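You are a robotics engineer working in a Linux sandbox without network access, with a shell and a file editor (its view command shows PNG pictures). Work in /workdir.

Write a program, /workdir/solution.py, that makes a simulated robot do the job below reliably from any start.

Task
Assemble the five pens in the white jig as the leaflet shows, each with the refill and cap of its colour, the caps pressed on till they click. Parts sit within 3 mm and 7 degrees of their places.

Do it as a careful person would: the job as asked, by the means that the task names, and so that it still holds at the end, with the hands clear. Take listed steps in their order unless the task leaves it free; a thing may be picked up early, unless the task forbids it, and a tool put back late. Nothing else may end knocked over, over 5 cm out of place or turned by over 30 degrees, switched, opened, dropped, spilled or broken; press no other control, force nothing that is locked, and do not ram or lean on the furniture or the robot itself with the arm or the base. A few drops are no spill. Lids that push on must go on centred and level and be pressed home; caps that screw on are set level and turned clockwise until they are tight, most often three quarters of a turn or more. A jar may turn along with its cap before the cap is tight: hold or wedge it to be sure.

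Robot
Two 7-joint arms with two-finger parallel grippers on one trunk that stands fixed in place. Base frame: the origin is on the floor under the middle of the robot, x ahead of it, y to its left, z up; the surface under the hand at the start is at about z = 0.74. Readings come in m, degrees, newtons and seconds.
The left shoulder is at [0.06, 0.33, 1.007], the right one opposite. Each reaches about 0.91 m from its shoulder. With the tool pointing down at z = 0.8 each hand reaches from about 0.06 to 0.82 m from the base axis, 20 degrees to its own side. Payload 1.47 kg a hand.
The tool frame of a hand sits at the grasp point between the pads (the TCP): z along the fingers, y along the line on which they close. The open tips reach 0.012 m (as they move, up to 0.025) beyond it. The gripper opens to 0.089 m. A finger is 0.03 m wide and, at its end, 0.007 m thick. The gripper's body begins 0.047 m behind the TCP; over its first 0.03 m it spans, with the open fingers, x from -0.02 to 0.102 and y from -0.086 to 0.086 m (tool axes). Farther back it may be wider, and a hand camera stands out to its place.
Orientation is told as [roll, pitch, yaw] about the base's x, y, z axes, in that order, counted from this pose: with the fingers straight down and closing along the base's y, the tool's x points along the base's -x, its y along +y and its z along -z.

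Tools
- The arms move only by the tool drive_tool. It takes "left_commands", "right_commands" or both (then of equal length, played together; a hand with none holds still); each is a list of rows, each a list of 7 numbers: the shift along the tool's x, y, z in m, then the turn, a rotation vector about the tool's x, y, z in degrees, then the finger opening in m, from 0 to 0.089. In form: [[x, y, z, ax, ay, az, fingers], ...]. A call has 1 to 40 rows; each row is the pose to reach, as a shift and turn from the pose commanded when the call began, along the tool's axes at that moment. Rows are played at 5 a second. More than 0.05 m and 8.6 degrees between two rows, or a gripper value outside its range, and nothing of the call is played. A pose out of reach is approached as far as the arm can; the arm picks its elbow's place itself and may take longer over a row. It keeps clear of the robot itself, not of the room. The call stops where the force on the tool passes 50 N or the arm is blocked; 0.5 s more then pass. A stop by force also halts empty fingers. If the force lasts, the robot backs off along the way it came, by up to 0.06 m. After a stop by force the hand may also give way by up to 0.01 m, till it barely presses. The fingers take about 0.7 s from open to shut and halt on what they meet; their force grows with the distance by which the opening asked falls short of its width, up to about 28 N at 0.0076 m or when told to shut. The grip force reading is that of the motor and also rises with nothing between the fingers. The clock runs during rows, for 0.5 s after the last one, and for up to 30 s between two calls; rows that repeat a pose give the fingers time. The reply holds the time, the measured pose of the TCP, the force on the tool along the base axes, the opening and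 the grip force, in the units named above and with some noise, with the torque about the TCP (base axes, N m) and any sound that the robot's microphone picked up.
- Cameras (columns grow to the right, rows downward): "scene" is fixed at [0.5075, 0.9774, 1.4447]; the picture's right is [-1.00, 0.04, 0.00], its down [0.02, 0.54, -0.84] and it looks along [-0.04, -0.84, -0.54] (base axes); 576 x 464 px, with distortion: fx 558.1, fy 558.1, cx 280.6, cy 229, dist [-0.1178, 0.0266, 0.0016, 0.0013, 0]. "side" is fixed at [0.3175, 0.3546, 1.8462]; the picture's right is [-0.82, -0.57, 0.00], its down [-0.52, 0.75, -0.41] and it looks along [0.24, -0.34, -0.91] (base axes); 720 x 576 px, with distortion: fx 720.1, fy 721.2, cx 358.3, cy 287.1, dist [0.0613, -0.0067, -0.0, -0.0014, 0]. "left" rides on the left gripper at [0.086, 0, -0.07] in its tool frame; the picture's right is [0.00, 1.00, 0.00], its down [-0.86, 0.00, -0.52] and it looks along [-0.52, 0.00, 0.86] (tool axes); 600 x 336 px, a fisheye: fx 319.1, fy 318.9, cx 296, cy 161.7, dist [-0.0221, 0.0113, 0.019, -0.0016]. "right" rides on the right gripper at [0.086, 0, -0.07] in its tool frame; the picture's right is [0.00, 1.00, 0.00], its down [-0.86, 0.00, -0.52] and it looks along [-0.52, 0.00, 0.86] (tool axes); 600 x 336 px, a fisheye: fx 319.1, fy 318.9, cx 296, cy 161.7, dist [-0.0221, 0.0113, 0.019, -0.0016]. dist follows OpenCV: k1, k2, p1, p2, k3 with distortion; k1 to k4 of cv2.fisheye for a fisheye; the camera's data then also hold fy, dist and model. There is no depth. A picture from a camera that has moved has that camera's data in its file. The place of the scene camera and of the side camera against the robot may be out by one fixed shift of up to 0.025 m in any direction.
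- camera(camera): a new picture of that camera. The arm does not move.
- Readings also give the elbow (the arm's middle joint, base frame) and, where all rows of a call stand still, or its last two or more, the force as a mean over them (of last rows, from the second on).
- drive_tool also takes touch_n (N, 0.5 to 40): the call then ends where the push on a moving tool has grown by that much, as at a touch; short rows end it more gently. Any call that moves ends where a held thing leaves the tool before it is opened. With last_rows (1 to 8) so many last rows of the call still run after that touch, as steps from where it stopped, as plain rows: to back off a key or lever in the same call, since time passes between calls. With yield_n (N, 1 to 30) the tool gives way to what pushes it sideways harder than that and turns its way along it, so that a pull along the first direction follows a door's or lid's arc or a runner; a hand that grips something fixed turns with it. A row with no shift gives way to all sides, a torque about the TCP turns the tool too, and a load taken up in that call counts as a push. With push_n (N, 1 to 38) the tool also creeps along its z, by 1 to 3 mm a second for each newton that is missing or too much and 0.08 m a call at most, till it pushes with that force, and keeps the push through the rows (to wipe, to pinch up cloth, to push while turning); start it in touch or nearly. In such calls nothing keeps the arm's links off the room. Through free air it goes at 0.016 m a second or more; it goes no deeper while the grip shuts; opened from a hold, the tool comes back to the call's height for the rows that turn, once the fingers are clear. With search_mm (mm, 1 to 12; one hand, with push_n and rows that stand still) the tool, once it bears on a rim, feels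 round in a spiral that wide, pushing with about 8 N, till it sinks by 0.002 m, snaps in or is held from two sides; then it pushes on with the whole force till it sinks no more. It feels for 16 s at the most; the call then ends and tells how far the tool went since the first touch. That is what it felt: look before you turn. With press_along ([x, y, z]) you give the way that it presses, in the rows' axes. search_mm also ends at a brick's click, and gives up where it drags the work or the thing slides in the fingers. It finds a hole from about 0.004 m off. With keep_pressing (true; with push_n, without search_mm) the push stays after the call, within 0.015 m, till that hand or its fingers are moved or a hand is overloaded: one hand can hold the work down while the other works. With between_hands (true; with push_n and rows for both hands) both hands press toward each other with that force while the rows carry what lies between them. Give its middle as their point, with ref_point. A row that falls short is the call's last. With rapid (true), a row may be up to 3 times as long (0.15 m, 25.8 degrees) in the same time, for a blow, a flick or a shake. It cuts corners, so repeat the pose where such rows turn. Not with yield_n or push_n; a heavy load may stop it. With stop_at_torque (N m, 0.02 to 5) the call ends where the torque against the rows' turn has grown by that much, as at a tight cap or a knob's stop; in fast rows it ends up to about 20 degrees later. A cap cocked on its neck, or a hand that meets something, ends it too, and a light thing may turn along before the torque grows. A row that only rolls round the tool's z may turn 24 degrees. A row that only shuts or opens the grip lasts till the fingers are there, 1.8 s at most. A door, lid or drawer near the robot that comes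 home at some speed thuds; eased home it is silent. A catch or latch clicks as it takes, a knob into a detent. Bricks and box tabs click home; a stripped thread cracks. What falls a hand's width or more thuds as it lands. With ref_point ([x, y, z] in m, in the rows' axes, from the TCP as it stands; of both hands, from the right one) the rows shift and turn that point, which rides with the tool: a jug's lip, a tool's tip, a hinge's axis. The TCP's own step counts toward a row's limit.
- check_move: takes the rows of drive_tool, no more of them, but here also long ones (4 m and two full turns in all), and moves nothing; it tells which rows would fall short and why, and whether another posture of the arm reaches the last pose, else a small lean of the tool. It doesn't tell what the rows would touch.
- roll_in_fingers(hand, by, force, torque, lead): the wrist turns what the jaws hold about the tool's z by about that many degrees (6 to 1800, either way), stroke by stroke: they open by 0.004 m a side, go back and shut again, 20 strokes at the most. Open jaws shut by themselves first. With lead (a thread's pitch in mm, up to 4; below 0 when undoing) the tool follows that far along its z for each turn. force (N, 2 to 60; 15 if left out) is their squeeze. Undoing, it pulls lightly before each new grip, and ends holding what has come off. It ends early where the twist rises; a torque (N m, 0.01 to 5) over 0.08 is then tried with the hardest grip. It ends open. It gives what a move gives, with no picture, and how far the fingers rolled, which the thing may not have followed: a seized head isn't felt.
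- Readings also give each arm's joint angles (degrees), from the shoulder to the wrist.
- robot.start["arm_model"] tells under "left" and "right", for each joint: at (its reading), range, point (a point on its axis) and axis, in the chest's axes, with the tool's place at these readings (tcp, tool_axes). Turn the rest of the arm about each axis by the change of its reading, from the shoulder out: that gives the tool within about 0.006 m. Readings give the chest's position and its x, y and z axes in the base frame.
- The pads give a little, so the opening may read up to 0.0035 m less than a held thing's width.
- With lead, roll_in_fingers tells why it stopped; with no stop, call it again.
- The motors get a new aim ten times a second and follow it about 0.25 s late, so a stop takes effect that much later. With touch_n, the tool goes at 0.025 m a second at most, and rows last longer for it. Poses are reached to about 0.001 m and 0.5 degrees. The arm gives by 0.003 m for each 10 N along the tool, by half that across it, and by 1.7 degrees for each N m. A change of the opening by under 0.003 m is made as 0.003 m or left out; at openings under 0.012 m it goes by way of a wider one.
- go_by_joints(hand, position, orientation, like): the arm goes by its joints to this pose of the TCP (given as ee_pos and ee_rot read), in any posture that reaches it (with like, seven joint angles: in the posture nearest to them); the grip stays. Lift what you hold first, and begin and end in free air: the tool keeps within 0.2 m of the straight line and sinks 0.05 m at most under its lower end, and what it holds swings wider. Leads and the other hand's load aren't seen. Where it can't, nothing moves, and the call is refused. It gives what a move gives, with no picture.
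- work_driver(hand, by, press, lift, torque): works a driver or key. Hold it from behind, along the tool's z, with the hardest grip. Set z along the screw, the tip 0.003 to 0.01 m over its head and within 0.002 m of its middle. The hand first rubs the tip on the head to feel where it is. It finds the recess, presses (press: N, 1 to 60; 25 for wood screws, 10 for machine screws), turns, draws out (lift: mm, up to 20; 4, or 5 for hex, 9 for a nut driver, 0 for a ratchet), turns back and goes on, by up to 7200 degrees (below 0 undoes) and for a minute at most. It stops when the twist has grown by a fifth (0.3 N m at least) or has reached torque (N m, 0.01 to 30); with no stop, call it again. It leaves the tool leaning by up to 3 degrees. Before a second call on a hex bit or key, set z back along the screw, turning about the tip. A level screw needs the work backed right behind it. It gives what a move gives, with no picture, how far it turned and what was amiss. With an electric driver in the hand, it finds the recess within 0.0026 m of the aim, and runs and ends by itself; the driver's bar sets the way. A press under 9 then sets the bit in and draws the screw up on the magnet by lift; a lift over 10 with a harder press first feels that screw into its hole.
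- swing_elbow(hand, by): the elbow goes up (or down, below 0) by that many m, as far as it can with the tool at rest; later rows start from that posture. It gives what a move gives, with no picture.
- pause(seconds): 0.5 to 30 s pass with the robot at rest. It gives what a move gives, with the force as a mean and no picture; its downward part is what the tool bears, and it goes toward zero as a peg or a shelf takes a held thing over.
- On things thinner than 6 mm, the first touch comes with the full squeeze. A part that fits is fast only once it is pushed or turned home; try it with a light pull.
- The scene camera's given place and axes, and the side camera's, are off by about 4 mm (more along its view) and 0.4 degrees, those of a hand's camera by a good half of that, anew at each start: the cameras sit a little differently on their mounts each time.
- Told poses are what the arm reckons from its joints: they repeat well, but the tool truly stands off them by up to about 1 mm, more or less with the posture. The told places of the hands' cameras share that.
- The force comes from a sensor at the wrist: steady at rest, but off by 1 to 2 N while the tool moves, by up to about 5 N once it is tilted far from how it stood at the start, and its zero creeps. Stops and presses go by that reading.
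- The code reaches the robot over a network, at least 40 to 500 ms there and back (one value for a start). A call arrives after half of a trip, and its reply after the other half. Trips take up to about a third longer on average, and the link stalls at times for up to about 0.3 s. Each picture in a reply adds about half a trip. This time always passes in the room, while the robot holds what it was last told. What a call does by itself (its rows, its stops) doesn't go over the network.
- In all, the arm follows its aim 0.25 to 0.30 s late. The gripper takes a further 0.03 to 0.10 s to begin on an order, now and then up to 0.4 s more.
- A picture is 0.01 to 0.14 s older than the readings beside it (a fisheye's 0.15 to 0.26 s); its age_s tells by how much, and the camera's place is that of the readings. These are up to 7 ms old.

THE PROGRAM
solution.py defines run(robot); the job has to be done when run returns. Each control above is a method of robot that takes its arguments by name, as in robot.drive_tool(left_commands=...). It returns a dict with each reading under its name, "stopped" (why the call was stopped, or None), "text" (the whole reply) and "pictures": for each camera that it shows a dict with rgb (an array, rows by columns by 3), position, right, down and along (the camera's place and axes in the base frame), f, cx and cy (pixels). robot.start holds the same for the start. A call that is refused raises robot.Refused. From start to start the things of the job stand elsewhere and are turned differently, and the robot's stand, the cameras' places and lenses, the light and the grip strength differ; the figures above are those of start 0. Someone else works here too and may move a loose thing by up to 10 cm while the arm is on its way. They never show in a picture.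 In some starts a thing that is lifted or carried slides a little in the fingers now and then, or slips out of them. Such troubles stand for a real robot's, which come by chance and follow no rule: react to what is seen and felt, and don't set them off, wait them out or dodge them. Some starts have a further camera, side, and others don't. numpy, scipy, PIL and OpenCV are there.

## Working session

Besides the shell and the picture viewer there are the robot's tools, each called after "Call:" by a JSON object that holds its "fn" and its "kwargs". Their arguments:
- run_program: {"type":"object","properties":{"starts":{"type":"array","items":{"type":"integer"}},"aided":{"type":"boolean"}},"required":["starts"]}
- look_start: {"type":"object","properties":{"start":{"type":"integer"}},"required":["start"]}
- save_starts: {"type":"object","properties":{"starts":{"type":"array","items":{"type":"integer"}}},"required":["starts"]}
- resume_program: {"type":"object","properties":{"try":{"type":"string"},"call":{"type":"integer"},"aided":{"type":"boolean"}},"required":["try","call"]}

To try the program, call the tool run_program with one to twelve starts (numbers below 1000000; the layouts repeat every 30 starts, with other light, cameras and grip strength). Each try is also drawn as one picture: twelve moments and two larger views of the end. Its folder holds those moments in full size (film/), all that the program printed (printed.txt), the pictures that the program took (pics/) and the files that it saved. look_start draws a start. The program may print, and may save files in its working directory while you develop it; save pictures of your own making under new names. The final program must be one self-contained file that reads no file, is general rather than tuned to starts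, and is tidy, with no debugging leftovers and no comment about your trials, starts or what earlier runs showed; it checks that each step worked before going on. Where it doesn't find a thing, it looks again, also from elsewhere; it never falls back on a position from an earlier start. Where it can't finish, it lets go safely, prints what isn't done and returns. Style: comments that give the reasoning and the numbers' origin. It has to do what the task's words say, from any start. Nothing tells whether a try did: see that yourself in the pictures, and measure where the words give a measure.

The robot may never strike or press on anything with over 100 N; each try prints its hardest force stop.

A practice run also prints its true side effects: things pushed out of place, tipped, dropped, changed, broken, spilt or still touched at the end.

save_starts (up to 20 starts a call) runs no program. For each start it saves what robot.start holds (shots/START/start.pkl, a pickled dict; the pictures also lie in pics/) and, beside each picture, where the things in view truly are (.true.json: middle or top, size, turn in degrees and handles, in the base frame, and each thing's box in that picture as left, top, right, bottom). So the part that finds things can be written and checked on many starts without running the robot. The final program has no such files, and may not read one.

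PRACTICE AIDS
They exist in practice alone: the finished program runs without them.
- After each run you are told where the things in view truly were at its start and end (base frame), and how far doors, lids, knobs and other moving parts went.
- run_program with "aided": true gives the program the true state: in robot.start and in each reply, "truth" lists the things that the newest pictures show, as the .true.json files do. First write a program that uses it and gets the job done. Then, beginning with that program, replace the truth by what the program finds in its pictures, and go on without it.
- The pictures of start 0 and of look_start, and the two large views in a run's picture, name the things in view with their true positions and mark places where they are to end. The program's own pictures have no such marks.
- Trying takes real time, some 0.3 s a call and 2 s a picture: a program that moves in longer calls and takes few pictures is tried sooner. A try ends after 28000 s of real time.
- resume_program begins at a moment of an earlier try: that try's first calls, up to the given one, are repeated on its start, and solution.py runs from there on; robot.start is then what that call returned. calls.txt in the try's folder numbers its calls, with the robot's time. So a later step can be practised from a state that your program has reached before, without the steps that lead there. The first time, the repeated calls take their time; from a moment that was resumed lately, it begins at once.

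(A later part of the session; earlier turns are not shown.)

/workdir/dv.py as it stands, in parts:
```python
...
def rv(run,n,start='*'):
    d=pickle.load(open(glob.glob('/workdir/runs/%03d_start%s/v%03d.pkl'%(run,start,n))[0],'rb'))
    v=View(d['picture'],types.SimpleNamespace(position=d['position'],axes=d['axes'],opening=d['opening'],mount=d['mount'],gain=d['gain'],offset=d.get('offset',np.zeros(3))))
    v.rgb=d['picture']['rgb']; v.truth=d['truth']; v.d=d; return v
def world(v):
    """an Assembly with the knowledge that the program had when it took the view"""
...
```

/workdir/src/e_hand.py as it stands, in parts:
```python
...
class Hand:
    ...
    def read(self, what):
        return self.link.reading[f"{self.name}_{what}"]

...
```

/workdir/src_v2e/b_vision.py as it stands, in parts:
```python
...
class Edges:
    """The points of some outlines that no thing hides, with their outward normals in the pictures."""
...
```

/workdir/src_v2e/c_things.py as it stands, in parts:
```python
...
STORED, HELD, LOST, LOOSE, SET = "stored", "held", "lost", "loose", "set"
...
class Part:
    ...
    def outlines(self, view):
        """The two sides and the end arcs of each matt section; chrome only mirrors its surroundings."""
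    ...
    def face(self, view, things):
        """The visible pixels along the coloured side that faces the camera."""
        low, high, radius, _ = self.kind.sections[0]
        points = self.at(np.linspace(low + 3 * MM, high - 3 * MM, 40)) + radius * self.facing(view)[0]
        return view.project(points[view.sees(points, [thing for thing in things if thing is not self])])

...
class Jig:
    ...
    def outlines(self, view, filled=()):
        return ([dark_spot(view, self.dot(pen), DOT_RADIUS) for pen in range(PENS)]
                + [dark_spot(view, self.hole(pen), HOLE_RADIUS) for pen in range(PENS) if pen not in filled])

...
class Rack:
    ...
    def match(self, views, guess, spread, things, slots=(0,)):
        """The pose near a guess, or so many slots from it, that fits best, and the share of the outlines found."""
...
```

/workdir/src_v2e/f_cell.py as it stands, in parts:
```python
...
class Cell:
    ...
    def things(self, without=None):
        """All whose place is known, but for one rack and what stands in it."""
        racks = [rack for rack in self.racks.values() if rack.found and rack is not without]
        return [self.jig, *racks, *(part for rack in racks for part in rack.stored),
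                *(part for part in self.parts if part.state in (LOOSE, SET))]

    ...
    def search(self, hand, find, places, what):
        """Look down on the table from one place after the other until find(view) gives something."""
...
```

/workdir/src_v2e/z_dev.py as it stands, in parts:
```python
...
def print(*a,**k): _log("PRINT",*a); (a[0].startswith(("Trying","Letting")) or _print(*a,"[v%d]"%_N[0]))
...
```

```bash
cd /workdir && cat src/e_hand.py src/z_dev.py exp/e3.py exp/e4.py
```

```text
# ---------------------------------------------------------------- the hands
SHOULDER = np.array([0.06, 0.33, 1.007])            # the left one; the right one lies opposite
PARK = np.array([0.36, 0.40, 1.06])                 # where its hand waits, clear of the other arm
READY = np.array([0.50, 0.15, 1.06])                # here the upper arm stands upright, far from any wall
WINDING = 165                                       # the last joint may go this far each way; it ends at 175 degrees
# From the arm model: the wrist's centre lies 0.247 m behind the TCP and 0.076 m
# toward the shoulder, and the stretched arm holds it 0.649 m from the shoulder.
WRIST_BACK, WRIST_ASIDE, REACH = 0.247, 0.076, 0.632
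FOLDED = 0.24                       # with the wrist nearer than this, small moves swing the elbow far out
CAMERA = np.array([0.086, 0, -0.07])                # in the tool frame
STEEP = 35                          # a tool that leans more than this brings the wrist near to straight
CLEAR = TABLE + 0.195               # with the TCP this high the fingertips pass 25 mm over a finished pen
OVERHEAD = TABLE + 0.24             # and here a part may swing in the fingers, too


@functools.lru_cache
def hand_points(opening):
    """Points on the hull of a hand, in the tool frame. The space between the fingers counts as filled."""
    half = opening / 2 / MM
    # Each piece is a run of cross sections in mm: (least x, greatest x, half width in y, z).
    pads = (-15, 15, half + 7, 24.8), (-15, 15, half + 7, -15)
    fingers = (-9, 9, half + 13, 12.5), (-9, 9, half + 13, -14), (-13, 13, half + 53, -39)
    body = (-22, 22, 55, -47), (-55, 40, 50, -85), (-55, 45, 45, -220)
    camera = (70, 104, 18, -55), (35, 104, 18, -100)
    points = []
    for piece, step in ((pads, 5), (fingers, 6), (body, 10), (camera, 8)):
        def spaced(first, last):
            return np.linspace(first, last, int(np.abs(np.subtract(last, first)).max() / step) + 2)

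        for low, high, side, z in np.vstack([spaced(*pair) for pair in zip(piece, piece[1:])]):
            points += [(x, y, z) for x in spaced(low, high) for y in spaced(-side, side)
                       if x in (low, high) or abs(y) == side or z == piece[0][3]]
    return np.array(points) * MM


def room(pose, opening, solids):
    """The hand's distance from each of some solids in this pose."""
    points = pose.position + hand_points(opening) @ pose.axes.T
    return np.array([solid.distance(points).min() for solid in solids])


def lowest(pose):
    """The height of the hand's lowest point in this pose."""
    return (pose.position + hand_points(0) @ pose.axes.T)[:, 2].min()


def between(start, stops, step):
    """Poses on straight lines through some stops, close enough to be rows of one call."""
    path = []
    for stop in stops:
        swing = np.hypot(stop.pitch - start.pitch, stop.yaw - start.yaw)
        count = int(max(np.linalg.norm(stop.position - start.position) / step, swing / 7.5)) + 1
        path += [Pose(*(a + share * (b - a) for a, b in zip(start, stop))) for share in np.arange(1, count + 1) / count]
        start = stop
    return path


class Link:
    """The calls to the robot, with its latest readings."""

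    def __init__(self, robot):
        self.robot, self.reading = robot, robot.start
        self.clicks = 0

    def call(self, control, **arguments):
        try:
            self.reading = getattr(self.robot, control)(**arguments)
        except self.robot.Refused as refusal:
            raise Trouble(f"{control} was refused: {refusal}") from refusal
        self.clicks += "snap" in str(self.reading.get("heard"))
        return self.reading["stopped"]

    def picture(self, camera):
        return self.robot.camera(camera=camera)["pictures"][camera]


class Hand:
    """One arm with its gripper and camera."""

    def __init__(self, link, name):
        self.link, self.name = link, name
        self.side = 1 if name == "left" else -1
        self.shoulder = SHOULDER * [1, self.side, 1]
        self.asked, self.yaw, self.parked = WIDE, 0.0, False
        self.held = None
        self.mount, self.gain = np.zeros(6), None
        self.offset = np.zeros(3)   # the two arms' reckonings differ by a millimetre or two

    # ---- readings

    def read(self, what):
        return self.link.reading[f"{self.name}_{what}"]

    @property
    def position(self):
        return self.read("ee_pos") + self.offset

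    @property
    def axes(self):
        return tool_axes(*self.read("ee_rot"))

    @property
    def pose(self):
        roll, pitch, yaw = self.read("ee_rot")
        return Pose(self.position, pitch, self.yaw + wrap(yaw - self.yaw))

    @property
    def opening(self):
        return self.read("opening")

    @property
    def load(self):
        """The force with which the work pushes the tool up."""
        return self.read("contact_force")[2]

    @property
    def askew(self):
        """Whether the upper arm has rolled so far that the shoulder's joints may run into their ends."""
        return abs(self.read("joint angles")[2]) > 80

    def look(self):
        view = View(self.link.picture(self.name), self)
        if self.gain is None:       # the grey table fills most of a first, wide view
            self.gain = view.gain = 110 / np.median(view.raw[view.free > 0], axis=0)
        return view

    # ---- what the arm can do

    def bearing(self, point):
        return heading(point - self.shoulder)

    def facing(self, point, twist, pitch=0):
        """A pose at this point, or as near as the arm reaches, with its yaw counted from the arm's bearing."""
        pose = Pose(point, pitch, self.bearing(point) + twist)
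        while self.stretch(pose) < FOLDED:
            pose = pose.at(pose.position + 2 * MM * turn(self.bearing(point))[:, 0])
        return self.within_reach(pose)

    def stretch(self, pose):
        """How far the wrist's centre lies from the shoulder in this pose."""
        along = pose.axes[:, 2]
        way = pose.position - WRIST_BACK * along - self.shoulder
        return np.linalg.norm(way - WRIST_ASIDE * unit(way - (way @ along) * along))

    def within_reach(self, pose):
        """The pose, drawn toward the shoulder as far as need be."""
        inward = unit(level(self.shoulder - pose.position, 0))
        while self.stretch(pose) > REACH + 10 * MM:
            pose = pose.at(pose.position + 2 * MM * inward)
        return pose

    def unwound(self, pose):
        """The pose, turned back as far as the last joint needs it."""
        middle = self.bearing(pose.position) - 180
        return pose._replace(yaw=np.clip(pose.yaw, middle - WINDING, middle + WINDING))

    def strain(self, pose, lift):
        """How awkward a pose is for the arm, which has to rise from it by so much."""
        beyond = self.stretch(pose.at(pose.position + lift * UP)) - REACH
        cramped = FOLDED - self.stretch(pose)
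        # The last joint is in its middle at a twist of -180 degrees. Past its ends the elbow has to swing.
        twist = pose.yaw - self.bearing(pose.position)
        wound = abs(twist + 180) - WINDING
        # Leaning far and straight outward, the tool would come in line with the forearm.
        in_line = abs(pose.pitch) > STEEP and abs(wrap(twist + 180 * (pose.pitch > 0))) < 20
        if beyond > 10 * MM or cramped > 50 * MM or wound > 20 or in_line:
            return np.inf
        return (5 * max(beyond, 0) + 0.6 * max(cramped, 0)) / MM + 0.3 * max(wound, 0) + 0.02 * abs(twist + 18)

    # ---- moving

    def drive(self, rows, **guards):
        rows = [[float(value) for value in (*row, self.asked)] for row in rows]
        stopped = self.link.call("drive_tool", **{f"{self.name}_commands": rows}, **guards)
        self.yaw, self.parked = self.pose.yaw, False
        if self.held and self.opening < self.held.kind.width / 2:
            part, self.held = self.held, None
            part.foot = self.position
            raise Trouble(f"{part} has slipped out of the fingers")
        return stopped

    def row(self, pose):
        """The row that leads from the present pose to this one."""
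        return [*self.axes.T @ (pose.position - self.position),
                *Rotation.from_matrix(self.axes.T @ pose.axes).as_rotvec(degrees=True)]

    def follow(self, stops, step=40 * MM, **guards):
        """Go through these poses. Returns why it stopped, if it did."""
        path = between(self.pose, stops, step)
        # A row is a turn from the call's start, so one call has to stay under half a turn.
        batch = 22 if np.ptp([pose.yaw for pose in path]) > 150 else 32
        for start in range(0, len(path), batch):
            rows = [self.row(pose) for pose in path[start:start + batch]]
            rows += [rows[-1]] * 2  # the arm follows late, and the pictures later still
            # The first row also makes up for a lag or a roll, and may be too long for one.
            count = int(max(np.linalg.norm(rows[0][:3]) / 0.048, np.linalg.norm(rows[0][3:]) / 8.4)) + 1
            rows[:1] = np.linspace(np.zeros(6), rows[0], count + 1)[1:]
            stopped = self.drive(rows[:40], **guards)
            if stopped:
                return stopped
        return None

    def miss(self, goal):
        """How far the tool is off a pose, in units of the arm's accuracy of 1 mm and 0.5 degrees."""
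        row = self.row(goal)
        return max(np.linalg.norm(row[:3]) / MM, np.linalg.norm(row[3:]) / 0.5)

    def go(self, goal, via=(), step=40 * MM):
        """Move through free air, and check the arrival."""
        stopped = self.follow([*via, goal], step)
        for _ in range(2):
            if not stopped and self.miss(goal) > 2:
                stopped = self.follow([goal], step)
        if stopped or self.miss(goal) > 6:
            raise Trouble(f"the {self.name} hand did not reach {goal.position.round(3)}: {stopped}")

    def rise(self, height, step=20 * MM):
        """Straight up as far as the arm reaches, if the TCP is lower."""
        if self.position[2] < height - 2 * MM:
            path = between(self.pose, [self.pose.at_height(height)], step - 3 * MM)
            self.follow([self.within_reach(pose) for pose in path], 45 * MM)

    def tuck(self):
        """Raise an elbow that has drifted outward, where a wall may stand; in normal work it stays within 0.4 m."""
        if abs(self.read("elbow")[1]) > 0.42:
            self.link.call("swing_elbow", hand=self.name, by=0.3)

    def travel(self, goal, height=CLEAR, via=(), opening=None, wary=False):
        """Up to this height, across by way of some poses, and down to the goal; if wary, by touch."""
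        if self.parked or self.askew and not self.held:
            self.straighten(READY)
        steep = max(abs(self.pose.pitch), abs(goal.pitch)) > STEEP
        height = max(height, OVERHEAD * steep)
        self.rise(height)
        self.tuck()
        self.asked = opening if opening is not None else self.asked
        high = [pose.at_height(max(height, pose.position[2])) for pose in (self.pose, *map(self.unwound, via), goal)]
        if steep:                   # turning upright keeps the wrist bent the same way all along
            high = [pose._replace(pitch=0) for pose in high] + high[-1:]
        # Between two poses within reach the tool may lean to the side, and that reaches less far.
        step = 30 * MM if self.held else 40 * MM
        stops = [*map(self.within_reach, between(self.pose, high[1 - steep:], step - MM))] + [goal] * (not wary)
        self.go(stops[-1], stops[:-1], step)
        if wary and self.follow([goal], 8 * MM, touch_n=4):
            raise Trouble(f"the {self.name} hand met something above {goal.position.round(3)}")

    def grip(self, opening):
        self.held, self.asked = None, opening
        self.drive([[0] * 6])

    def straighten(self, place):
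        """Go by the joints to a place high up, with the elbow up and the last joint wound as the plans expect."""
        self.rise(1.0)
        self.tuck()
        place = place * [1, self.side, 1]
        bearing = float(self.bearing(place))
        joints = [-self.side * bearing, -20, 0, 125, 0, 80, self.side * 155]
        stopped = self.link.call("go_by_joints", hand=self.name, position=place.tolist(),
                                 orientation=[0, 0, bearing - 25], like=joints)
        if stopped:
            raise Trouble(f"the {self.name} arm was {stopped}")
        self.yaw, self.parked = bearing - 25, False

    def park(self):
        """Get out of the other hand's way."""
        if not self.parked:
            if self.askew:          # on the direct way the elbow would sweep far out
                self.straighten(READY)
            self.straighten(PARK)
            self.parked = True




# ======== development hooks (not part of the final program)
import pickle, time, traceback, functools
np.set_printoptions(suppress=True,linewidth=250)
_N=[0]; _CELL=[None]; _TRUTH=[None]
def _f(v):
    if isinstance(v,Hold): return f"Hold(foot {np.round(v.foot*1000,1)} lean {v.lean:.1f} side {np.degrees(v.axis[1]):.1f} st {v.station*1000:.0f})"
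    if isinstance(v,Hand): return v.name
    if isinstance(v,Pose): return f'Pose({v.position.round(4)} p{v.pitch:.0f} y{v.yaw:.0f})'
    if isinstance(v,Part): return f"{v}[{v.state} mid {v.middle.round(4)} ax {v.axis.round(2)}]"
    if isinstance(v,tuple): return '('+', '.join(_f(a) for a in v)+')'
    if isinstance(v,np.ndarray): return str(v.round(4)).replace('\n','')
    if isinstance(v,View): return 'view'
    if isinstance(v,float): return '%.4g'%v
    return str(v)
_LOG=open('log.txt','w')
_print=print
def _log(*a): _print('%6.1f'%_CELL[0].link.reading['time_s'],*a,file=_LOG,flush=True)
_init=Cell.__init__
def _i(self,robot): _init(self,robot); _CELL[0]=self
Cell.__init__=_i
def _picture(self,camera):
    r=self.robot.camera(camera=camera); _TRUTH[0]=r.get('truth'); self.last=r['pictures'][camera]; return self.last
Link.picture=_picture
_lk=Hand.look
def _look(self):
    view=_lk(self); _N[0]+=1; c=_CELL[0]; view.n=_N[0]
    pickle.dump(dict(picture=self.link.last,position=self.position,axes=self.axes,opening=self.opening,mount=self.mount,gain=self.gain,offset=self.offset,truth=_TRUTH[0],hand=self.name,
        leaflet=c.leaflet,jig=c.jig and (*c.jig.middle[:2],c.jig.yaw),racks=[(r.found,r.pose) for r in c.racks.values()],
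        parts=[(p.state,p.pen,p.foot,p.axis,p.tint,p.misses) for p in c.parts],hold=getattr(c,'hold',None) and tuple(c.hold)),open('v%03d.pkl'%_N[0],'wb'))
    _log('   look',_N[0],self.name,_f(self.position),self.read('ee_rot'))
    return view
Hand.look=_look
_call=Link.call
def _c(self,control,**a):
    try: s=_call(self,control,**a)
    except Trouble: _log('   REFUSED',control,a); raise
    r=self.reading; n=a.get('hand') or ('left' if 'left_commands' in a else 'right'); g={k:v for k,v in a.items() if 'commands' not in k and control=='drive_tool'}
    _log('   drive' if s or g or r.get('heard') or abs(r[n+'_contact_force'][2])>3 else '     .',control[:2],len(a.get(n+'_commands',())),g,r[n+'_ee_pos'],r[n+'_ee_rot'],'F',r[n+'_contact_force'],'op',r[n+'_opening'],'J',np.round(r[n+'_joint angles']).astype(int),(s or '')[:70],r.get('heard') or '')
    return s
Link.call=_c
def _true(p,r=0.015):
    e=''
    for th in _TRUTH[0] or []:
        if p.kind.name in th['name'] and 'centre' in th and np.linalg.norm(np.array(th['centre'])-p.middle)<r:
            e=f"true-est {np.round((np.array(th['centre'])-p.middle)*1000,1)} tilt {th['tilt']} yaw {th.get('yaw')}"
    return e
_loc=Part.locate
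def _l(self,views,modes,things,**k):
    f,t=self.foot,self.top; s=_loc(self,views,modes,things,**k)
    if 'least' not in k: _log('   locate',self,'%.2f'%s,'dfoot',np.round((self.foot-f)*1000,1),'dtop',np.round((self.top-t)*1000,1),'tilt %.1f'%np.degrees(np.arccos(self.axis[2])),_true(self))
    return s
Part.locate=_l
def _wrap(cls,name,after=None):
    f=getattr(cls,name)
    def g(self,*a,**k):
        t=time.process_time(); r=f(self,*a,**k); _log(name,*[str(x) for x in a if isinstance(x,Part)],'->',_f(r),after(self,*a) if after else '','(%.1fs)'%(time.process_time()-t)); return r
    setattr(cls,name,g)
_wrap(Planner,'plan')
_wrap(Planner,'rolling'); _wrap(Planner,'pushing')
_wrap(Cell,'sight_cap',lambda s,p:'CLIP %.1f off %s'%(wrap(p.clip-s.jig.yaw),np.round(p.axis[:2]*(p.middle[2]-PIVOT)*1000,1))+_true(p))
for n in ('grasp','sight_held'): _wrap(Assembly,n,lambda s,*a:_f(s.hold))
for n in ('set_held','put_down','press','push','install','twist','true_up','shove'): _wrap(Assembly,n)
_wrap(Cell,'seek',lambda s,p:_f(p)+_true(p,0.03))
_wrap(Cell,'calibrate',lambda s,h,*a:(_f(h.mount),_f(h.offset),_f(s.jig.middle),_f(s.jig.yaw),_f(h.gain),_f(s.leaflet)))
_wrap(Cell,'read_colours',lambda s,r,*a:[int(p.pen) for p in r.parts])
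_wrap(Rack,'find',lambda s,*a:_f(s.pose)); _wrap(Rack,'follow',lambda s,*a:_f(s.pose))
_ti=Trouble.__init__
def _t(self,*a): _ti(self,*a); _log('TROUBLE',*a); _log(_CELL[0].link.reading['text'][:1500] if 'reach' in a[0] else '')
Trouble.__init__=_t
def print(*a,**k): _log("PRINT",*a); (a[0].startswith(("Trying","Letting")) or _print(*a,"[v%d]"%_N[0]))
_fs=find_strays
def find_strays(part,views,things,around,likely,least):
    t=time.process_time(); r=_fs(part,views,things,around,likely,least); _log('strays',views[0].n,[_f(p) for p in r],'(%.1fs)'%(time.process_time()-t)); return r
# forced drops: DROPS = {kind name: how many}
_DROP={}
def _arm(cell,counts):
    rng=np.random.default_rng(int(abs(cell.link.reading['left_ee_pos'][0])*1e4)+counts.get('seed',0))
    for kind in KINDS:
        for k in rng.permutation(5)[:counts.get(kind.name,0)]: _DROP[kind.name,int(k)]=rng.uniform(0.05,1)
_dr=Hand.drive
def _d(self,rows,**g):
    p=self.held; key=p and (p.kind.name,p.slot)
    if key in _DROP and not g and np.linalg.norm(rows[-1][:2])>0.06:
        k=int(_DROP.pop(key)*(len(rows)-3)); R=[[*map(float,r),0.0 if i<k else 0.032] for i,r in enumerate(rows)]
        self.link.call('drive_tool',**{self.name+'_commands':R}); _log('FORCED DROP',p,k,len(rows)); rows=[[0]*6]
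    return _dr(self,rows,**g)
Hand.drive=_d
DROPS={}
_wk=Assembly.work
def _w(self): _arm(self,DROPS); return _wk(self)
Assembly.work=_w

_run=run
def run(robot):
    try: _run(robot)
    except Exception:
        t=traceback.format_exc(); _log(t); _print('CRASH',t[-500:])
DROPS.update(barrel=1,refill=1,ring=1,cap=1)
DROPS.update(barrel=1,refill=1,ring=1,cap=1,seed=1)
```

```bash
cd /workdir && cat src/f_cell.py; cat ed.py; ps aux | grep python | head
```

```text
# ---------------------------------------------------------------- finding things
CLOSE = 55 * MM                     # with the TCP this far above a part, the camera still takes in all of it


class Cell:
    """The work place and what is known of it."""

    def __init__(self, robot):
        self.link = Link(robot)
        self.left, self.right = self.hands = Hand(self.link, "left"), Hand(self.link, "right")
        self.racks = {self.right: Rack((RING, CAP), TABLE + 14 * MM),
                      self.left: Rack((BARREL, REFILL), TABLE + 36 * MM)}
        self.parts = [part for rack in self.racks.values() for part in rack.parts]
        self.jig = self.leaflet = None

    def things(self, without=None):
        """All whose place is known, but for one rack and what stands in it."""
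        racks = [rack for rack in self.racks.values() if rack.found and rack is not without]
        return [self.jig, *racks, *(part for rack in racks for part in rack.stored),
                *(part for part in self.parts if part.state in (LOOSE, SET))]

    def obstacles(self, point, part=None):
        """The solids near a point, but for the part to be gripped and what stands in line with the point."""
        def counts(solid):
            if isinstance(solid, Cylinder) and solid.axis[2] > UPRIGHT:
                if np.linalg.norm((solid.foot + (solid.low + solid.high) / 2 * solid.axis - point)[:2]) < 8 * MM:
                    return False
            return solid.distance(level(point, TABLE)[None])[0] < 0.2

        # The leaflet leans back by 30 degrees. Its ends are not known, but no part lies under it. Where that
        # caution has left no way to a fallen part, more room is assumed, and the hand finds out by touch.
        leeway = np.interp(part.misses, (2, 6), (0.02, 0.08)) if part and part.state == LOOSE else 0.02
        edge = self.jig.at(max(self.leaflet, self.jig.behind(point) + leeway), 0, TABLE)
        leaflet = Cylinder(edge, turn(self.jig.yaw) @ [-0.866, 0, 0.5], -1, 0, 1)
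        return [leaflet, *filter(counts, solids_of(thing for thing in self.things() if thing is not part).values())]

    def in_pen(self, kind, pen):
        return next((part for part in self.parts if (part.state, part.kind, part.pen) == (SET, kind, pen)), None)

    def seat(self, part):
        return level(self.jig.hole(part.pen), part.kind.seated)

    def use(self, hand):
        """Only one hand is over the work at a time."""
        for other in self.hands:
            if other is not hand:
                other.park()
        return hand

    def nearest(self, point):
        """The hand at work, unless the other one is clearly nearer."""
        return self.use(min(self.hands, key=lambda hand: np.linalg.norm(point - hand.shoulder) + 0.02 * hand.parked))

    # ---- at the start

    def search(self, hand, find, places, what):
        """Look down on the table from one place after the other until find(view) gives something."""
        for place in places:
            pose = self.use(hand).facing(np.array(place), -10)
            hand.travel(pose._replace(yaw=min(pose.yaw, 0)), OVERHEAD, opening=WIDE)
            found = find(hand.look())
            if found:
                return found
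        raise Trouble(f"{what} is nowhere to be seen")

    def calibrate(self, hand, twist):
        """Find the jig, then the camera's true place on the hand from views of it all round.

        Returns the colours of the dots.
        """
        places = [(x, hand.side * y, 1.02) for x in (0.53, 0.62, 0.43) for y in (0.04, -0.08, 0.16)]
        jig = self.search(hand, Jig.find, places, "the jig")
        inward = unit(level(hand.shoulder - jig.middle, 0))
        low = hand.facing(level(jig.middle, 0.92) + 0.02 * inward, twist).position
        # Turns on the spot show the tool's axis; height and lean tell shift from tilt.
        poses = [hand.facing(low, twist - swing) for swing in (0, 45, 90)]
        poses += [hand.facing(low + 0.09 * UP + 0.03 * inward, twist - 20),
                  hand.facing(low - 0.03 * UP, twist, -25), hand.facing(low - 0.03 * UP, twist)]
        views = []
        for pose in poses:
            hand.go(pose)
            views.append(hand.look())
        # The told mount is a few mm out, so the jig is first fitted to each view by itself.
        seen = [jig.moved(*fit(lambda values: (jig.moved(*values).outlines(view), ()), [4 * MM, 4 * MM, 1])[0])
                for view in views]
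        mount, jig = self.adjust(views, seen)

        def trace(values):
            moved = jig.moved(*values[6:])
            return [line for view in views for line in moved.outlines(view.mounted(mount + values[:6]))], ()

        values, support = fit(trace, [2 * MM] * 3 + [0.3] * 3 + [2 * MM] * 2 + [0.5], search=False)
        if support < 0.7:
            raise Trouble(f"the {hand.name} camera's views of the jig do not agree")
        hand.mount, jig = mount + values[:6], jig.moved(*values[6:])
        self.jig = self.jig or jig
        hand.offset = hand.offset + self.jig.middle - jig.middle
        self.leaflet = jig.find_leaflet(views[3].mounted(hand.mount))
        view = views[0].mounted(hand.mount)
        white = np.array([jig.dot(pen) + PITCH / 2 * LEFT for pen in range(1, PENS)])
        hand.gain = view.gain = 150 / np.median(view.lookup(view.raw, view.project(white)), axis=0)
        return view.colours(view.project(jig.spots()[PENS:]))

    @staticmethod
    def adjust(views, seen):
        """The mount and the one jig that explain where the jig appeared in each view."""
        def misfit(values):
            points = seen[0].moved(*values[6:]).spots()
            return np.concatenate([(view.mounted(values[:6]).project(points) - view.project(jig.spots())).ravel()
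                                   for view, jig in zip(views, seen)] + [values / spread])

        spread = np.array([3 * MM] * 3 + [0.3] * 3 + [5 * MM] * 2 + [1])
        values = least_squares(misfit, np.zeros(9), x_scale=spread, loss="soft_l1").x
        return values[:6], seen[0].moved(*values[6:])

    def find_rack(self, hand, twist=-10):
        """Search for this hand's rack, at its last known place first. Returns a close view of it."""
        rack = self.racks[hand]
        things = self.things(without=rack)
        places = [(x, hand.side * y, 1.04) for y in (0.22, 0.34, 0.10) for x in (0.43, 0.55, 0.33)]
        if rack.found:
            places.insert(0, level(rack.middle - 0.1 * AHEAD, 1.04))
        self.search(hand, lambda view: rack.find(view, things), places, rack.name)
        for _ in range(3):
            # Seen from aside of the rows, the parts do not hide each other.
            middle, yaw = rack.middle, min(rack.yaw - 35, hand.bearing(rack.middle)) + twist
            hand.go(hand.within_reach(Pose(level(middle, 0.96) - 0.02 * turn(yaw)[:, 0], 0, yaw)))
            view = hand.look()
            found = rack.follow([view], things, ANY_SLOT) or rack.find(view, things)
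            if found and np.linalg.norm(rack.middle - middle) < PITCH / 2:
                return view
        raise Trouble(f"{rack.name} is lost again")

    def read_colours(self, rack, view, dots):
        """Give each barrel, refill and cap the pen whose dot has its colour."""
        for kind in rack.kinds:
            if kind is RING:
                continue
            parts = [part for part in rack.parts if part.kind is kind]
            paints = [view.colours(part.face(view, self.things())) for part in parts]
            unlike = np.array([np.linalg.norm(chroma(np.median(paint, axis=0)) - chroma(dots), axis=1)
                               if len(paint) > 3 else np.ones(PENS) for paint in paints])
            pens = linear_sum_assignment(unlike)[1]
            # Four clear colours also settle the fifth.
            if np.sum(unlike[range(PENS), pens] < np.sort(unlike)[:, 1]) < PENS - 1:
                raise Trouble(f"the colours of the {kind.name}s are unclear")
            for part, pen in zip(parts, pens):
                colour = chroma(dots[pen])
                part.pen, part.tint = pen, unit(colour) if np.linalg.norm(colour) > 0.15 else DARK

    def survey(self, hand):
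        """Calibrate a hand and get to know its rack; from other sides if that fails."""
        for twist in (-8, -25, -45):
            try:
                dots = self.calibrate(hand, twist)
                return self.read_colours(self.racks[hand], self.find_rack(hand, twist), dots)
            except Trouble as trouble:
                print(f"Looking again: {trouble}.")
        raise Trouble(f"the {hand.name} hand cannot make out the kit")

    # ---- during the work

    def look_down(self, hand, place, height, twist):
        """A view of a place, with the open hand over it at this height or as low as there is room."""
        solids = self.obstacles(place)
        poses = (hand.facing(level(place, height + lift), twist) for lift in np.arange(0, 0.3, 5 * MM))
        hand.travel(next(pose for pose in poses if room(pose, WIDE, solids).min() > 12 * MM), opening=WIDE)
        return hand.look()

    def orbit(self, place, height):
        """Views from four sides, by turning the hand on the spot."""
        hand, twists = self.nearest(place), [-20, -110, -200, -290]
        return [self.look_down(hand, place, height, twist)
                for twist in (twists[::-1] if hand.yaw - hand.bearing(place) < -150 else twists)]

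    def close_views(self, part):
        return self.orbit(part.middle, max(part.foot[2], part.top[2]) + CLOSE)

    def sightings(self, part):
        """Copies of a part wherever it is seen: first where it last was, then all round the jig."""
        others = [self.jig.at(x, y) for x in (-0.16, 0.02) for y in (0, 0.2, -0.2)]
        for place in [part.foot, *sorted(others, key=lambda other: np.linalg.norm(other - part.foot))]:
            views = self.orbit(place, OVERHEAD)
            for hand, rack in self.racks.items():
                near = np.linalg.norm((rack.middle - place)[:2]) < ROLL
                if near and not rack.follow(views, self.things(without=rack), ANY_SLOT):
                    self.find_rack(hand)
            likely = [part.placed(foot) for foot in (part.rack.home(part), self.seat(part))]
            for guess in find_strays(part, views, self.things(), place, likely, SEEN / 2)[:2]:
                yield from find_strays(part, self.close_views(guess), self.things(), guess.middle, likely, SEEN)[:1]

    def seek(self, part):
        """Find a part whose place is in doubt. Returns whether that worked."""
        best = None
        for found in self.sightings(part):
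            # What has been tried twice in vain may be an illusion, and counts only if nothing else shows.
            if sum(np.linalg.norm(found.middle - place) < 10 * MM for place in part.vain) < 2:
                best = found
                break
            best = best or found
        else:
            part.vain = []
        if best:
            at_home = best.upright and np.linalg.norm(best.top - part.placed(part.rack.home(part)).top) < 5 * MM
            part.foot, part.axis, part.state = best.foot, best.axis, STORED if at_home else LOOSE
        return best is not None

    def jig_shift(self, view, things):
        """How far the jig appears from its place in a view; the arm's reckoning varies with its posture."""
        filled = [pen for pen in range(PENS) if self.in_pen(BARREL, pen)]
        values, support = fit(lambda values: (self.jig.moved(*values, 0).outlines(view, filled), things), [MM, MM])
        return np.append(values, 0) * (support > SEEN)

    def sight_pen(self, view, pen, held=()):
        """Measure the hole of an open pen and what stands in it. Returns the hole's middle and whether all was seen."""
        things = [*self.things(), *held]
        hole = self.jig.hole(pen) + self.jig_shift(view, things)
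        barrel, refill, ring = (self.in_pen(kind, pen) for kind in (BARREL, REFILL, RING))
        supports = []
        if barrel:                  # it rocks in its hole
            top, barrel.foot = barrel.top, level(hole, BARREL.seated)
            if ring:                # it hides most of the barrel, and rides on it with 1 mm of play
                supports.append(ring.locate([view], shifting(1.5 * MM), things))
                barrel.axis = unit(ring.foot - barrel.foot)
                barrel.locate([view], barrel.swaying(0.5 * MM, 0.7 * MM), things)
            else:
                barrel.axis = unit(top - barrel.foot)
                supports.append(barrel.locate([view], barrel.swaying(0.7 * MM, 1.5 * MM), things))
        if refill:                  # it leans on the neck
            refill.foot, refill.axis = barrel.at(REFILL.seated - BARREL.seated), barrel.axis
            supports.append(refill.locate([view], refill.swaying(0.7 * MM, 3 * MM), things))
        return hole, min(supports, default=1) > SEEN

    def sight_lean(self, views, cap):
        """Measure the lean of a capped pen against the jig's dots. Returns whether the cap was seen."""
        for view in views:
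            view.eye = view.eye - self.jig_shift(view, self.things())
        cap.foot, cap.axis = self.seat(cap), UP
        modes = [[np.radians(1) * (end[2] - PIVOT) * way for end in (cap.foot, cap.top)] for way in (AHEAD, LEFT)]
        return cap.locate(views, modes, self.things()) > SEEN

    def look_from(self, hand, part, side):
        """A close view of a standing part, with the camera at this heading from it."""
        def amiss(twist):
            pose = hand.facing(part.top + CLOSE * UP, twist)
            return abs(wrap(heading(pose.position + pose.axes @ CAMERA - part.top) - side))

        twist = min(range(-180 - WINDING, WINDING - 180, 2), key=amiss)
        return self.look_down(hand, part.middle, part.top[2] + CLOSE, twist)

    def sight_cap(self, cap):
        """Measure a cap on its pen: the clip from its own side, the lean from there and from across."""
        hand, side = self.nearest(cap.top), cap.clip
        for _ in range(16):
            view = self.look_from(hand, cap, side)
            clip = cap.find_clip(view) if self.sight_lean([view], cap) else None
            if clip is not None and abs(wrap(clip - side)) < 12:
                if self.sight_lean([view, self.look_from(hand, cap, side + 60)], cap):
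                    cap.clip = cap.find_clip(view) or clip
                    return
            side = side + 35 if clip is None else clip
        raise Trouble(f"the clip of {cap} is not seen")


def sub(p,a,b):
    p='/workdir/src/'+p; s=open(p).read(); assert s.count(a)==1,(p,a,s.count(a)); open(p,'w').write(s.replace(a,b))
def cut(p,a,b,new):
    p='/workdir/src/'+p; s=open(p).read(); i=s.index(a); j=s.index(b,i) if b else len(s); open(p,'w').write(s[:i]+new+s[j:])
agent    11754  0.0  0.0   4320  2672 ?        S    01:14   0:00 grep python
```

```bash
cd /workdir && kill 11175; tail -3 tmp/mc1.txt; cat dv.py; grep -n "TROUBLE\|FORCED\|seek\|^.\{7\}plan the ring" runs/034_start118/log.txt | cut -c1-220 | sed -n 1,60p
```

```text
ok 30 89 90 ring 2 block 1 0 [  -4 -288    8] [np.float64(0.5331), np.float64(-0.3619), np.float64(0.7485)] [np.float64(0.252), np.float64(0.968), np.float64(0.0)] 1 33 1s
FAIL 30 91 133 ring 3 block 0 1 [ 16 114   8] [np.float64(0.6572), np.float64(0.1954), np.float64(0.7485)] [np.float64(-1.0), np.float64(-0.031), np.float64(0.0)] None inf 39s
ok 33 100 78 refill 4 block 2 3 [ 28 142   3] [np.float64(0.6085), np.float64(0.1478), np.float64(0.7428)] [np.float64(-0.853), np.float64(0.521), np.float64(0.0)] 2 35 5s
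# dev helpers: load the sources, make views from pickles, draw overlays
import glob,pickle,sys,os,types,time
_src=''.join(open(f).read() for f in sorted(glob.glob('/workdir/src/[a-y]_*.py')))
exec(compile(_src,'core','exec'))
np.set_printoptions(suppress=True,linewidth=200)
def overlay(v,outlines,things=(),sc=3,box=None,mask=True):
    im=(255*(v.rgb[...,::-1]/255.)**0.75).astype(np.uint8); im=cv2.resize(im,None,fx=sc,fy=sc,interpolation=cv2.INTER_CUBIC)
    if mask:
        for c in cv2.findContours(1-v.free,cv2.RETR_LIST,cv2.CHAIN_APPROX_SIMPLE)[0]: cv2.polylines(im,[(c*sc+sc//2).astype(np.int32)],True,(255,255,0),1)
    if outlines:
        e=Edges(outlines,things)
        if len(e.pixels):
            o,w=e.measure(2.0)
            for p,a,b in zip(e.pixels,o,w):
                cv2.circle(im,tuple(np.round(((p+0.5)*sc-0.5)*8).astype(int)),8,(0,255,0) if abs(a)<1.2 and b>0.3 else (255,0,255),-1,cv2.LINE_AA,3)
    if box: im=im[max(box[1],0)*sc:box[3]*sc,max(box[0],0)*sc:box[2]*sc]
    return im.copy()
def sheet(ims,out='/workdir/tmp/a.png',W=1900):
    w=max(i.shape[1] for i in ims); h=max(i.shape[0] for i in ims)
    nc=max(1,min(len(ims),W//w)); nr=-(-len(ims)//nc); S=np.zeros((nr*h,nc*w,3),np.uint8)
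    for k,i in enumerate(ims): S[k//nc*h:k//nc*h+i.shape[0],k%nc*w:k%nc*w+i.shape[1]]=i
    cv2.imwrite(out,S)
KN={k.name:k for k in KINDS}
def rv(run,n,start='*'):
    d=pickle.load(open(glob.glob('/workdir/runs/%03d_start%s/v%03d.pkl'%(run,start,n))[0],'rb'))
    v=View(d['picture'],types.SimpleNamespace(position=d['position'],axes=d['axes'],opening=d['opening'],mount=d['mount'],gain=d['gain'],offset=d.get('offset',np.zeros(3))))
    v.rgb=d['picture']['rgb']; v.truth=d['truth']; v.d=d; return v
def world(v):
    """an Assembly with the knowledge that the program had when it took the view"""
    c=Assembly(types.SimpleNamespace(start={})); d=v.d; c.jig=d['jig'] and Jig(*d['jig'])
    c.leaflet=d.get('leaflet') or 0.15
    for r,(found,pose) in zip(c.racks.values(),d['racks']):
        if found: r.put(*pose)
    for p,x in zip(c.parts,d['parts']):
        p.state,p.pen,p.foot,p.axis,tint,p.misses=x; p.tint=DARK if tint is not None and np.allclose(tint,DARK) else tint
    for h in c.hands: h.parked=h.name!=d['hand']
    return c
66: 106.7 FORCED DROP the barrel of pen 2 11 15
68: 108.2 TROUBLE the barrel of pen 2 has slipped out of the fingers
95: 163.5 seek the barrel of pen 2 -> True the barrel of pen 2[loose mid [ 0.6877 -0.0294  0.7884] ax [0. 0. 1.]]true-est [ 0.3 -0.6  0.6] tilt 0 yaw -79.0 (17.9s)
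215: 330.3 FORCED DROP the refill of pen 4 10 15
217: 331.9 TROUBLE the refill of pen 4 has slipped out of the fingers
244: 387.2 seek the refill of pen 4 -> True the refill of pen 4[loose mid [ 0.547  -0.0648  0.7428] ax [ 0.69  0.72 -0.  ]]true-est [-0.  -0.2  0.2] tilt 90 yaw -44.0 (7.7s)
257: 418.4 TROUBLE the refill of pen 4 has slipped out of the fingers
281: 469.0 seek the refill of pen 4 -> True the refill of pen 4[loose mid [ 0.5447 -0.068   0.7427] ax [0.45 0.89 0.  ]]true-est [0.3 0.  0.3] tilt 90 yaw -27.0 (8.0s)
424: 660.7 plan the ring of pen 1 -> (6.366, right, Hold(foot [ 0.8  0.  21.2] lean 12.0 side 0.0 st 4), 0.01, -10, -25)  (0.2s)
441: 689.6 FORCED DROP the ring of pen 1 13 18
443: 691.1 TROUBLE the ring of pen 1 has slipped out of the fingers
472: 753.2 seek the ring of pen 1 -> True the ring of pen 1[loose mid [0.5773 0.0591 0.744 ] ax [-0. -0.  1.]]true-est [-0.3 -0.1  0. ] tilt 180 yaw 103.0 (8.3s)
473: 753.2 plan the ring of pen 1 -> (32.12, left, Hold(foot [10.6  0.  26.4] lean 8.0 side 0.0 st 5), 0.01, -110, -85)  (8.6s)
480: 782.0 TROUBLE the ring of pen 1 is not where it was
506: 836.9 seek the ring of pen 1 -> True the ring of pen 1[loose mid [0.5772 0.0592 0.744 ] ax [-0.  0.  1.]]true-est [-0.2 -0.2  0. ] tilt 180 yaw 103.0 (8.6s)
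507: 836.9 plan the ring of pen 1 -> (35.92, left, Hold(foot [10.6  0.  26.4] lean 8.0 side 0.0 st 5), 0.01, -115, -85)  (9.0s)
513: 861.4 TROUBLE the ring of pen 1 is not where it was
714:1334.1 seek the ring of pen 1 -> True the ring of pen 1[loose mid [0.5772 0.0591 0.744 ] ax [ 0. -0.  1.]]true-est [-0.2 -0.1  0. ] tilt 180 yaw 103.0 (54.6s)
715:1334.1 plan the ring of pen 1 -> (36.77, left, Hold(foot [10.6  0.  26.4] lean 8.0 side 0.0 st 5), 0.01, -110, -85)  (8.3s)
724:1365.8 TROUBLE the ring of pen 1 is not where it was
750:1417.9 seek the ring of pen 1 -> True the ring of pen 1[loose mid [0.5772 0.059  0.744 ] ax [-0.  0.  1.]]true-est [-0.2 -0.   0. ] tilt 180 yaw 103.0 (5.3s)
751:1417.9 plan the ring of pen 1 -> (41.33, left, Hold(foot [10.6  0.  26.4] lean 8.0 side 0.0 st 5), 0.01, -115, -85)  (7.0s)
757:1440.0 TROUBLE the ring of pen 1 is not where it was
997:2009.8 seek the ring of pen 1 -> True the ring of pen 1[loose mid [0.5773 0.0591 0.744 ] ax [ 0. -0.  1.]]true-est [-0.3 -0.1  0. ] tilt 180 yaw 103.0 (68.1s)
998:2009.8 plan the ring of pen 1 -> (46.48, left, Hold(foot [10.6  0.  26.4] lean 8.0 side 0.0 st 5), 0.01, -110, -85)  (7.9s)
1007:2047.4 TROUBLE the ring of pen 1 is not where it was
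1033:2099.3 seek the ring of pen 1 -> True the ring of pen 1[loose mid [0.5771 0.0591 0.744 ] ax [-0. -0.  1.]]true-est [-0.1 -0.1  0. ] tilt 180 yaw 103.0 (5.9s)
1034:2099.3 plan the ring of pen 1 -> (48.51, left, Hold(foot [10.6  0.  26.4] lean 8.0 side 0.0 st 5), 0.01, -115, -85)  (8.2s)
1040:2122.9 TROUBLE the ring of pen 1 is not where it was
1280:2680.6 seek the ring of pen 1 -> True the ring of pen 1[loose mid [0.5771 0.0591 0.744 ] ax [0. 0. 1.]]true-est [-0.1 -0.1  0. ] tilt 180 yaw 103.0 (63.9s)
1281:2680.6 plan the ring of pen 1 -> (55.32, right, Hold(foot [10.6  0.  26.4] lean 8.0 side 0.0 st 5), 0.01, -115, 20)  (7.3s)
1287:2706.2 TROUBLE the ring of pen 1 is not where it was
1316:2765.7 seek the ring of pen 1 -> True the ring of pen 1[loose mid [0.5774 0.0591 0.744 ] ax [0. 0. 1.]]true-est [-0.4 -0.1  0. ] tilt 180 yaw 103.0 (5.5s)
1317:2765.7 plan the ring of pen 1 -> (37.51, left, Hold(foot [10.6  0.  26.4] lean 8.0 side 0.0 st 5), 0.01, -115, -85)  (4.9s)
1323:2785.7 TROUBLE the ring of pen 1 is not where it was
1549:3319.2 seek the ring of pen 1 -> True the ring of pen 1[loose mid [0.5772 0.059  0.744 ] ax [-0.  0.  1.]]true-est [-0.2 -0.   0. ] tilt 180 yaw 103.0 (57.5s)
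1550:3319.2 plan the ring of pen 1 -> (43.41, right, Hold(foot [10.6  0.  26.4] lean 8.0 side 0.0 st 5), 0.01, -115, 20)  (4.9s)
1556:3340.0 TROUBLE the ring of pen 1 is not where it was
1585:3398.6 seek the ring of pen 1 -> True the ring of pen 1[loose mid [0.5772 0.0591 0.744 ] ax [-0.  0.  1.]]true-est [-0.2 -0.1  0. ] tilt 180 yaw 103.0 (5.4s)
1586:3398.6 plan the ring of pen 1 -> (47.1, right, Hold(foot [10.6  0.  26.4] lean 8.0 side 0.0 st 5), 0.01, -115, 20)  (4.8s)
1594:3425.9 TROUBLE the ring of pen 1 is not where it was
1822:3956.3 seek the ring of pen 1 -> True the ring of pen 1[loose mid [0.5771 0.0592 0.744 ] ax [-0. -0.  1.]]true-est [-0.1 -0.2  0. ] tilt 180 yaw 103.0 (55.2s)
1823:3956.3 plan the ring of pen 1 -> (48.56, left, Hold(foot [10.6  0.  26.4] lean 8.0 side 0.0 st 5), 0.005, -100, -85)  (6.7s)
1831:3982.7 TROUBLE the ring of pen 1 is not where it was
1857:4034.7 seek the ring of pen 1 -> True the ring of pen 1[loose mid [0.5772 0.0591 0.744 ] ax [0. 0. 1.]]true-est [-0.2 -0.1  0. ] tilt 180 yaw 103.0 (5.4s)
1858:4034.7 plan the ring of pen 1 -> (42.51, left, Hold(foot [10.6  0.  26.4] lean 8.0 side 0.0 st 5), 0.01, -115, -85)  (4.0s)
1864:4054.0 TROUBLE the ring of pen 1 is not where it was
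2117:4647.8 seek the ring of pen 1 -> True the ring of pen 1[loose mid [0.5771 0.0591 0.744 ] ax [-0. -0.  1.]]true-est [-0.1 -0.1  0. ] tilt 180 yaw 103.0 (69.4s)
2118:4647.8 plan the ring of pen 1 -> (59.3, right, Hold(foot [10.6  0.  26.4] lean 8.0 side 0.0 st 5), 0.01, -110, 20)  (5.1s)
2124:4670.4 TROUBLE the ring of pen 1 is not where it was
2152:4729.0 seek the ring of pen 1 -> True the ring of pen 1[loose mid [0.5772 0.0591 0.744 ] ax [ 0. -0.  1.]]true-est [-0.2 -0.1  0. ] tilt 180 yaw 103.0 (6.1s)
2153:4729.0 plan the ring of pen 1 -> (69.69, right, Hold(foot [10.6  0.  26.4] lean 8.0 side 0.0 st 5), 0.01, -115, 20)  (5.8s)
2161:4755.9 TROUBLE the ring of pen 1 is not where it was
2417:5352.4 seek the ring of pen 1 -> True the ring of pen 1[loose mid [0.5773 0.059  0.744 ] ax [-0.  0.  1.]]true-est [-0.3  0.   0. ] tilt 180 yaw 103.0 (67.9s)
2418:5352.4 plan the ring of pen 1 -> (71.15, right, Hold(foot [10.6  0.  26.4] lean 8.0 side 0.0 st 5), 0.01, -110, 20)  (6.0s)
2428:5390.5 plan the ring of pen 2 -> (5.007, right, Hold(foot [ 0.3  0.  19.3] lean 4.0 side 0.0 st 4), 0.01, -45, -45)  (0.4s)
2458:5425.2 plan the ring of pen 3 -> (3.55, right, Hold(foot [ 0.   0.  18.3] lean -0.0 side 0.0 st 4), 0.01, -20, -50)  (0.3s)
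2488:5458.5 plan the ring of pen 4 -> (3.402, right, Hold(foot [ 0.   0.  18.3] lean -0.0 side 0.0 st 4), 0.01, -20, -45)  (0.3s)
2518:5491.5 plan the ring of pen 5 -> (5.008, right, Hold(foot [ 0.3  0.  19.3] lean 4.0 side 0.0 st 4), 0.01, -25, -50)  (0.2s)
2589:5574.7 FORCED DROP the cap of pen 3 5 17
```

```bash
cd /workdir && sed -n 473,481p runs/034_start118/log.txt | cut -c1-200; cat > tmp/t50.py <<'E'
from dv import *
import re
# visible share at all grasp sights of loose parts, over the last runs
for f in sorted(glob.glob('/workdir/runs/03[34]_start*/log.txt')):
    L=open(f).read().splitlines(); run=int(f.split('/')[-2][:3]); st=f.split('start')[1].split('/')[0]
    for i,l in enumerate(L):
        m=re.match(r'\s*[\d.]+ seek (the \w+ of pen \d) -> True .*\[loose',l)
        if not m: continue
        k=0
        for j in range(i+1,min(i+25,len(L))):
            if ' grasp ' in L[j] or 'TROUBLE' in L[j] or 'shove' in L[j]: break
            mm=re.search(r'look (\d+)',L[j])
            if mm and j+1<len(L) and 'locate' in L[j+1] and m.group(1) in L[j+1]:
                v=rv(run,int(mm.group(1)),st); c=world(v); p=[p for p in c.parts if str(p)==m.group(1) and p.state==LOOSE]
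                if not p: continue
                p=p[0]; e=Edges(p.outlines(v),c.things())
                s=L[j+1].split(m.group(1))[1].split()[0]
                if float(s)<0.7 or e.keep.mean()<0.5: print(run,st,mm.group(1),m.group(1),'up' if p.upright else 'ly','keep %.2f n %d face %d'%(e.keep.mean(),len(e.pixels),len(p.face(v,c.things()))),'support',s)
E
python3 tmp/t50.py 2>&1 | tail -60 || true
```

```text
 753.2 plan the ring of pen 1 -> (32.12, left, Hold(foot [10.6  0.  26.4] lean 8.0 side 0.0 st 5), 0.01, -110, -85)  (8.6s)
 766.7      . dr 10 {} [0.5779, 0.0572, 0.9356] [0.0, 0.1, 42.1] F [-0.5, 0.1, -0.1] op 0.0889 J [-14  35  54  90 -29  71 -92]  
 772.4      . dr 24 {} [0.5763, 0.0534, 0.9349] [0.1, -6.4, -154.4] F [-0.7, -0.2, 0.4] op 0.0273 J [ 6 29 27 85 -8 72 58]  
 774.9      . dr 8 {} [0.5755, 0.0514, 0.9344] [-0.3, -8.0, -110.1] F [-0.6, 0.2, 0.1] op 0.0273 J [ 9 25 20 92  0 64 98]  
 782.0    drive dr 21 {'touch_n': 4} [0.5765, 0.0522, 0.7897] [0.3, -7.7, -110.2] F [-0.7, 0.0, 0.3] op 0.0273 J [ 10  36  19 101  -5  44  98]  
 782.0    look 94 left [0.5758 0.053  0.7897] [0.3, -7.7, -110.2]
 782.0    locate the ring of pen 1 0.00 dfoot [0. 0. 0.] dtop [0. 0. 0.] tilt 0.0 true-est [-0.3 -0.1  0. ] tilt 180 yaw 103.0
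 782.0 TROUBLE the ring of pen 1 is not where it was
 782.0 
33 100 144 the cap of pen 3 ly keep 1.00 n 82 face 40 support 0.59
33 104 47 the barrel of pen 3 ly keep 0.84 n 102 face 40 support 0.67
33 107 67 the refill of pen 4 ly keep 1.00 n 112 face 40 support 0.58
33 108 33 the barrel of pen 4 up keep 0.80 n 98 face 34 support 0.67
34 109 136 the cap of pen 3 up keep 1.00 n 82 face 40 support 0.64
34 111 46 the barrel of pen 3 up keep 0.80 n 97 face 32 support 0.60
34 113 166 the cap of pen 5 ly keep 1.00 n 82 face 40 support 0.01
34 118 65 the refill of pen 4 ly keep 0.95 n 106 face 40 support 0.68
34 118 94 the ring of pen 1 up keep 0.00 n 0 face 0 support 0.00
34 118 103 the ring of pen 1 up keep 0.00 n 0 face 0 support 0.00
34 118 168 the ring of pen 1 up keep 0.00 n 0 face 0 support 0.00
34 118 177 the ring of pen 1 up keep 0.00 n 0 face 0 support 0.00
34 118 254 the ring of pen 1 up keep 0.00 n 0 face 0 support 0.00
34 118 263 the ring of pen 1 up keep 0.00 n 0 face 0 support 0.00
34 118 340 the ring of pen 1 up keep 0.00 n 0 face 0 support 0.00
34 118 349 the ring of pen 1 up keep 0.00 n 0 face 0 support 0.00
34 118 422 the ring of pen 1 up keep 0.00 n 0 face 0 support 0.00
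34 118 431 the ring of pen 1 up keep 0.00 n 0 face 0 support 0.00
34 118 504 the ring of pen 1 up keep 0.00 n 0 face 0 support 0.00
34 118 513 the ring of pen 1 up keep 0.00 n 0 face 0 support 0.00
34 118 594 the ring of pen 1 up keep 0.00 n 0 face 0 support 0.00
34 118 603 the ring of pen 1 up keep 0.00 n 0 face 0 support 0.00
34 118 713 the cap of pen 3 ly keep 0.84 n 69 face 40 support 0.45
34 88 75 the refill of pen 3 ly keep 1.00 n 112 face 40 support 0.66
34 88 197 the cap of pen 4 ly keep 1.00 n 82 face 40 support 0.68
```

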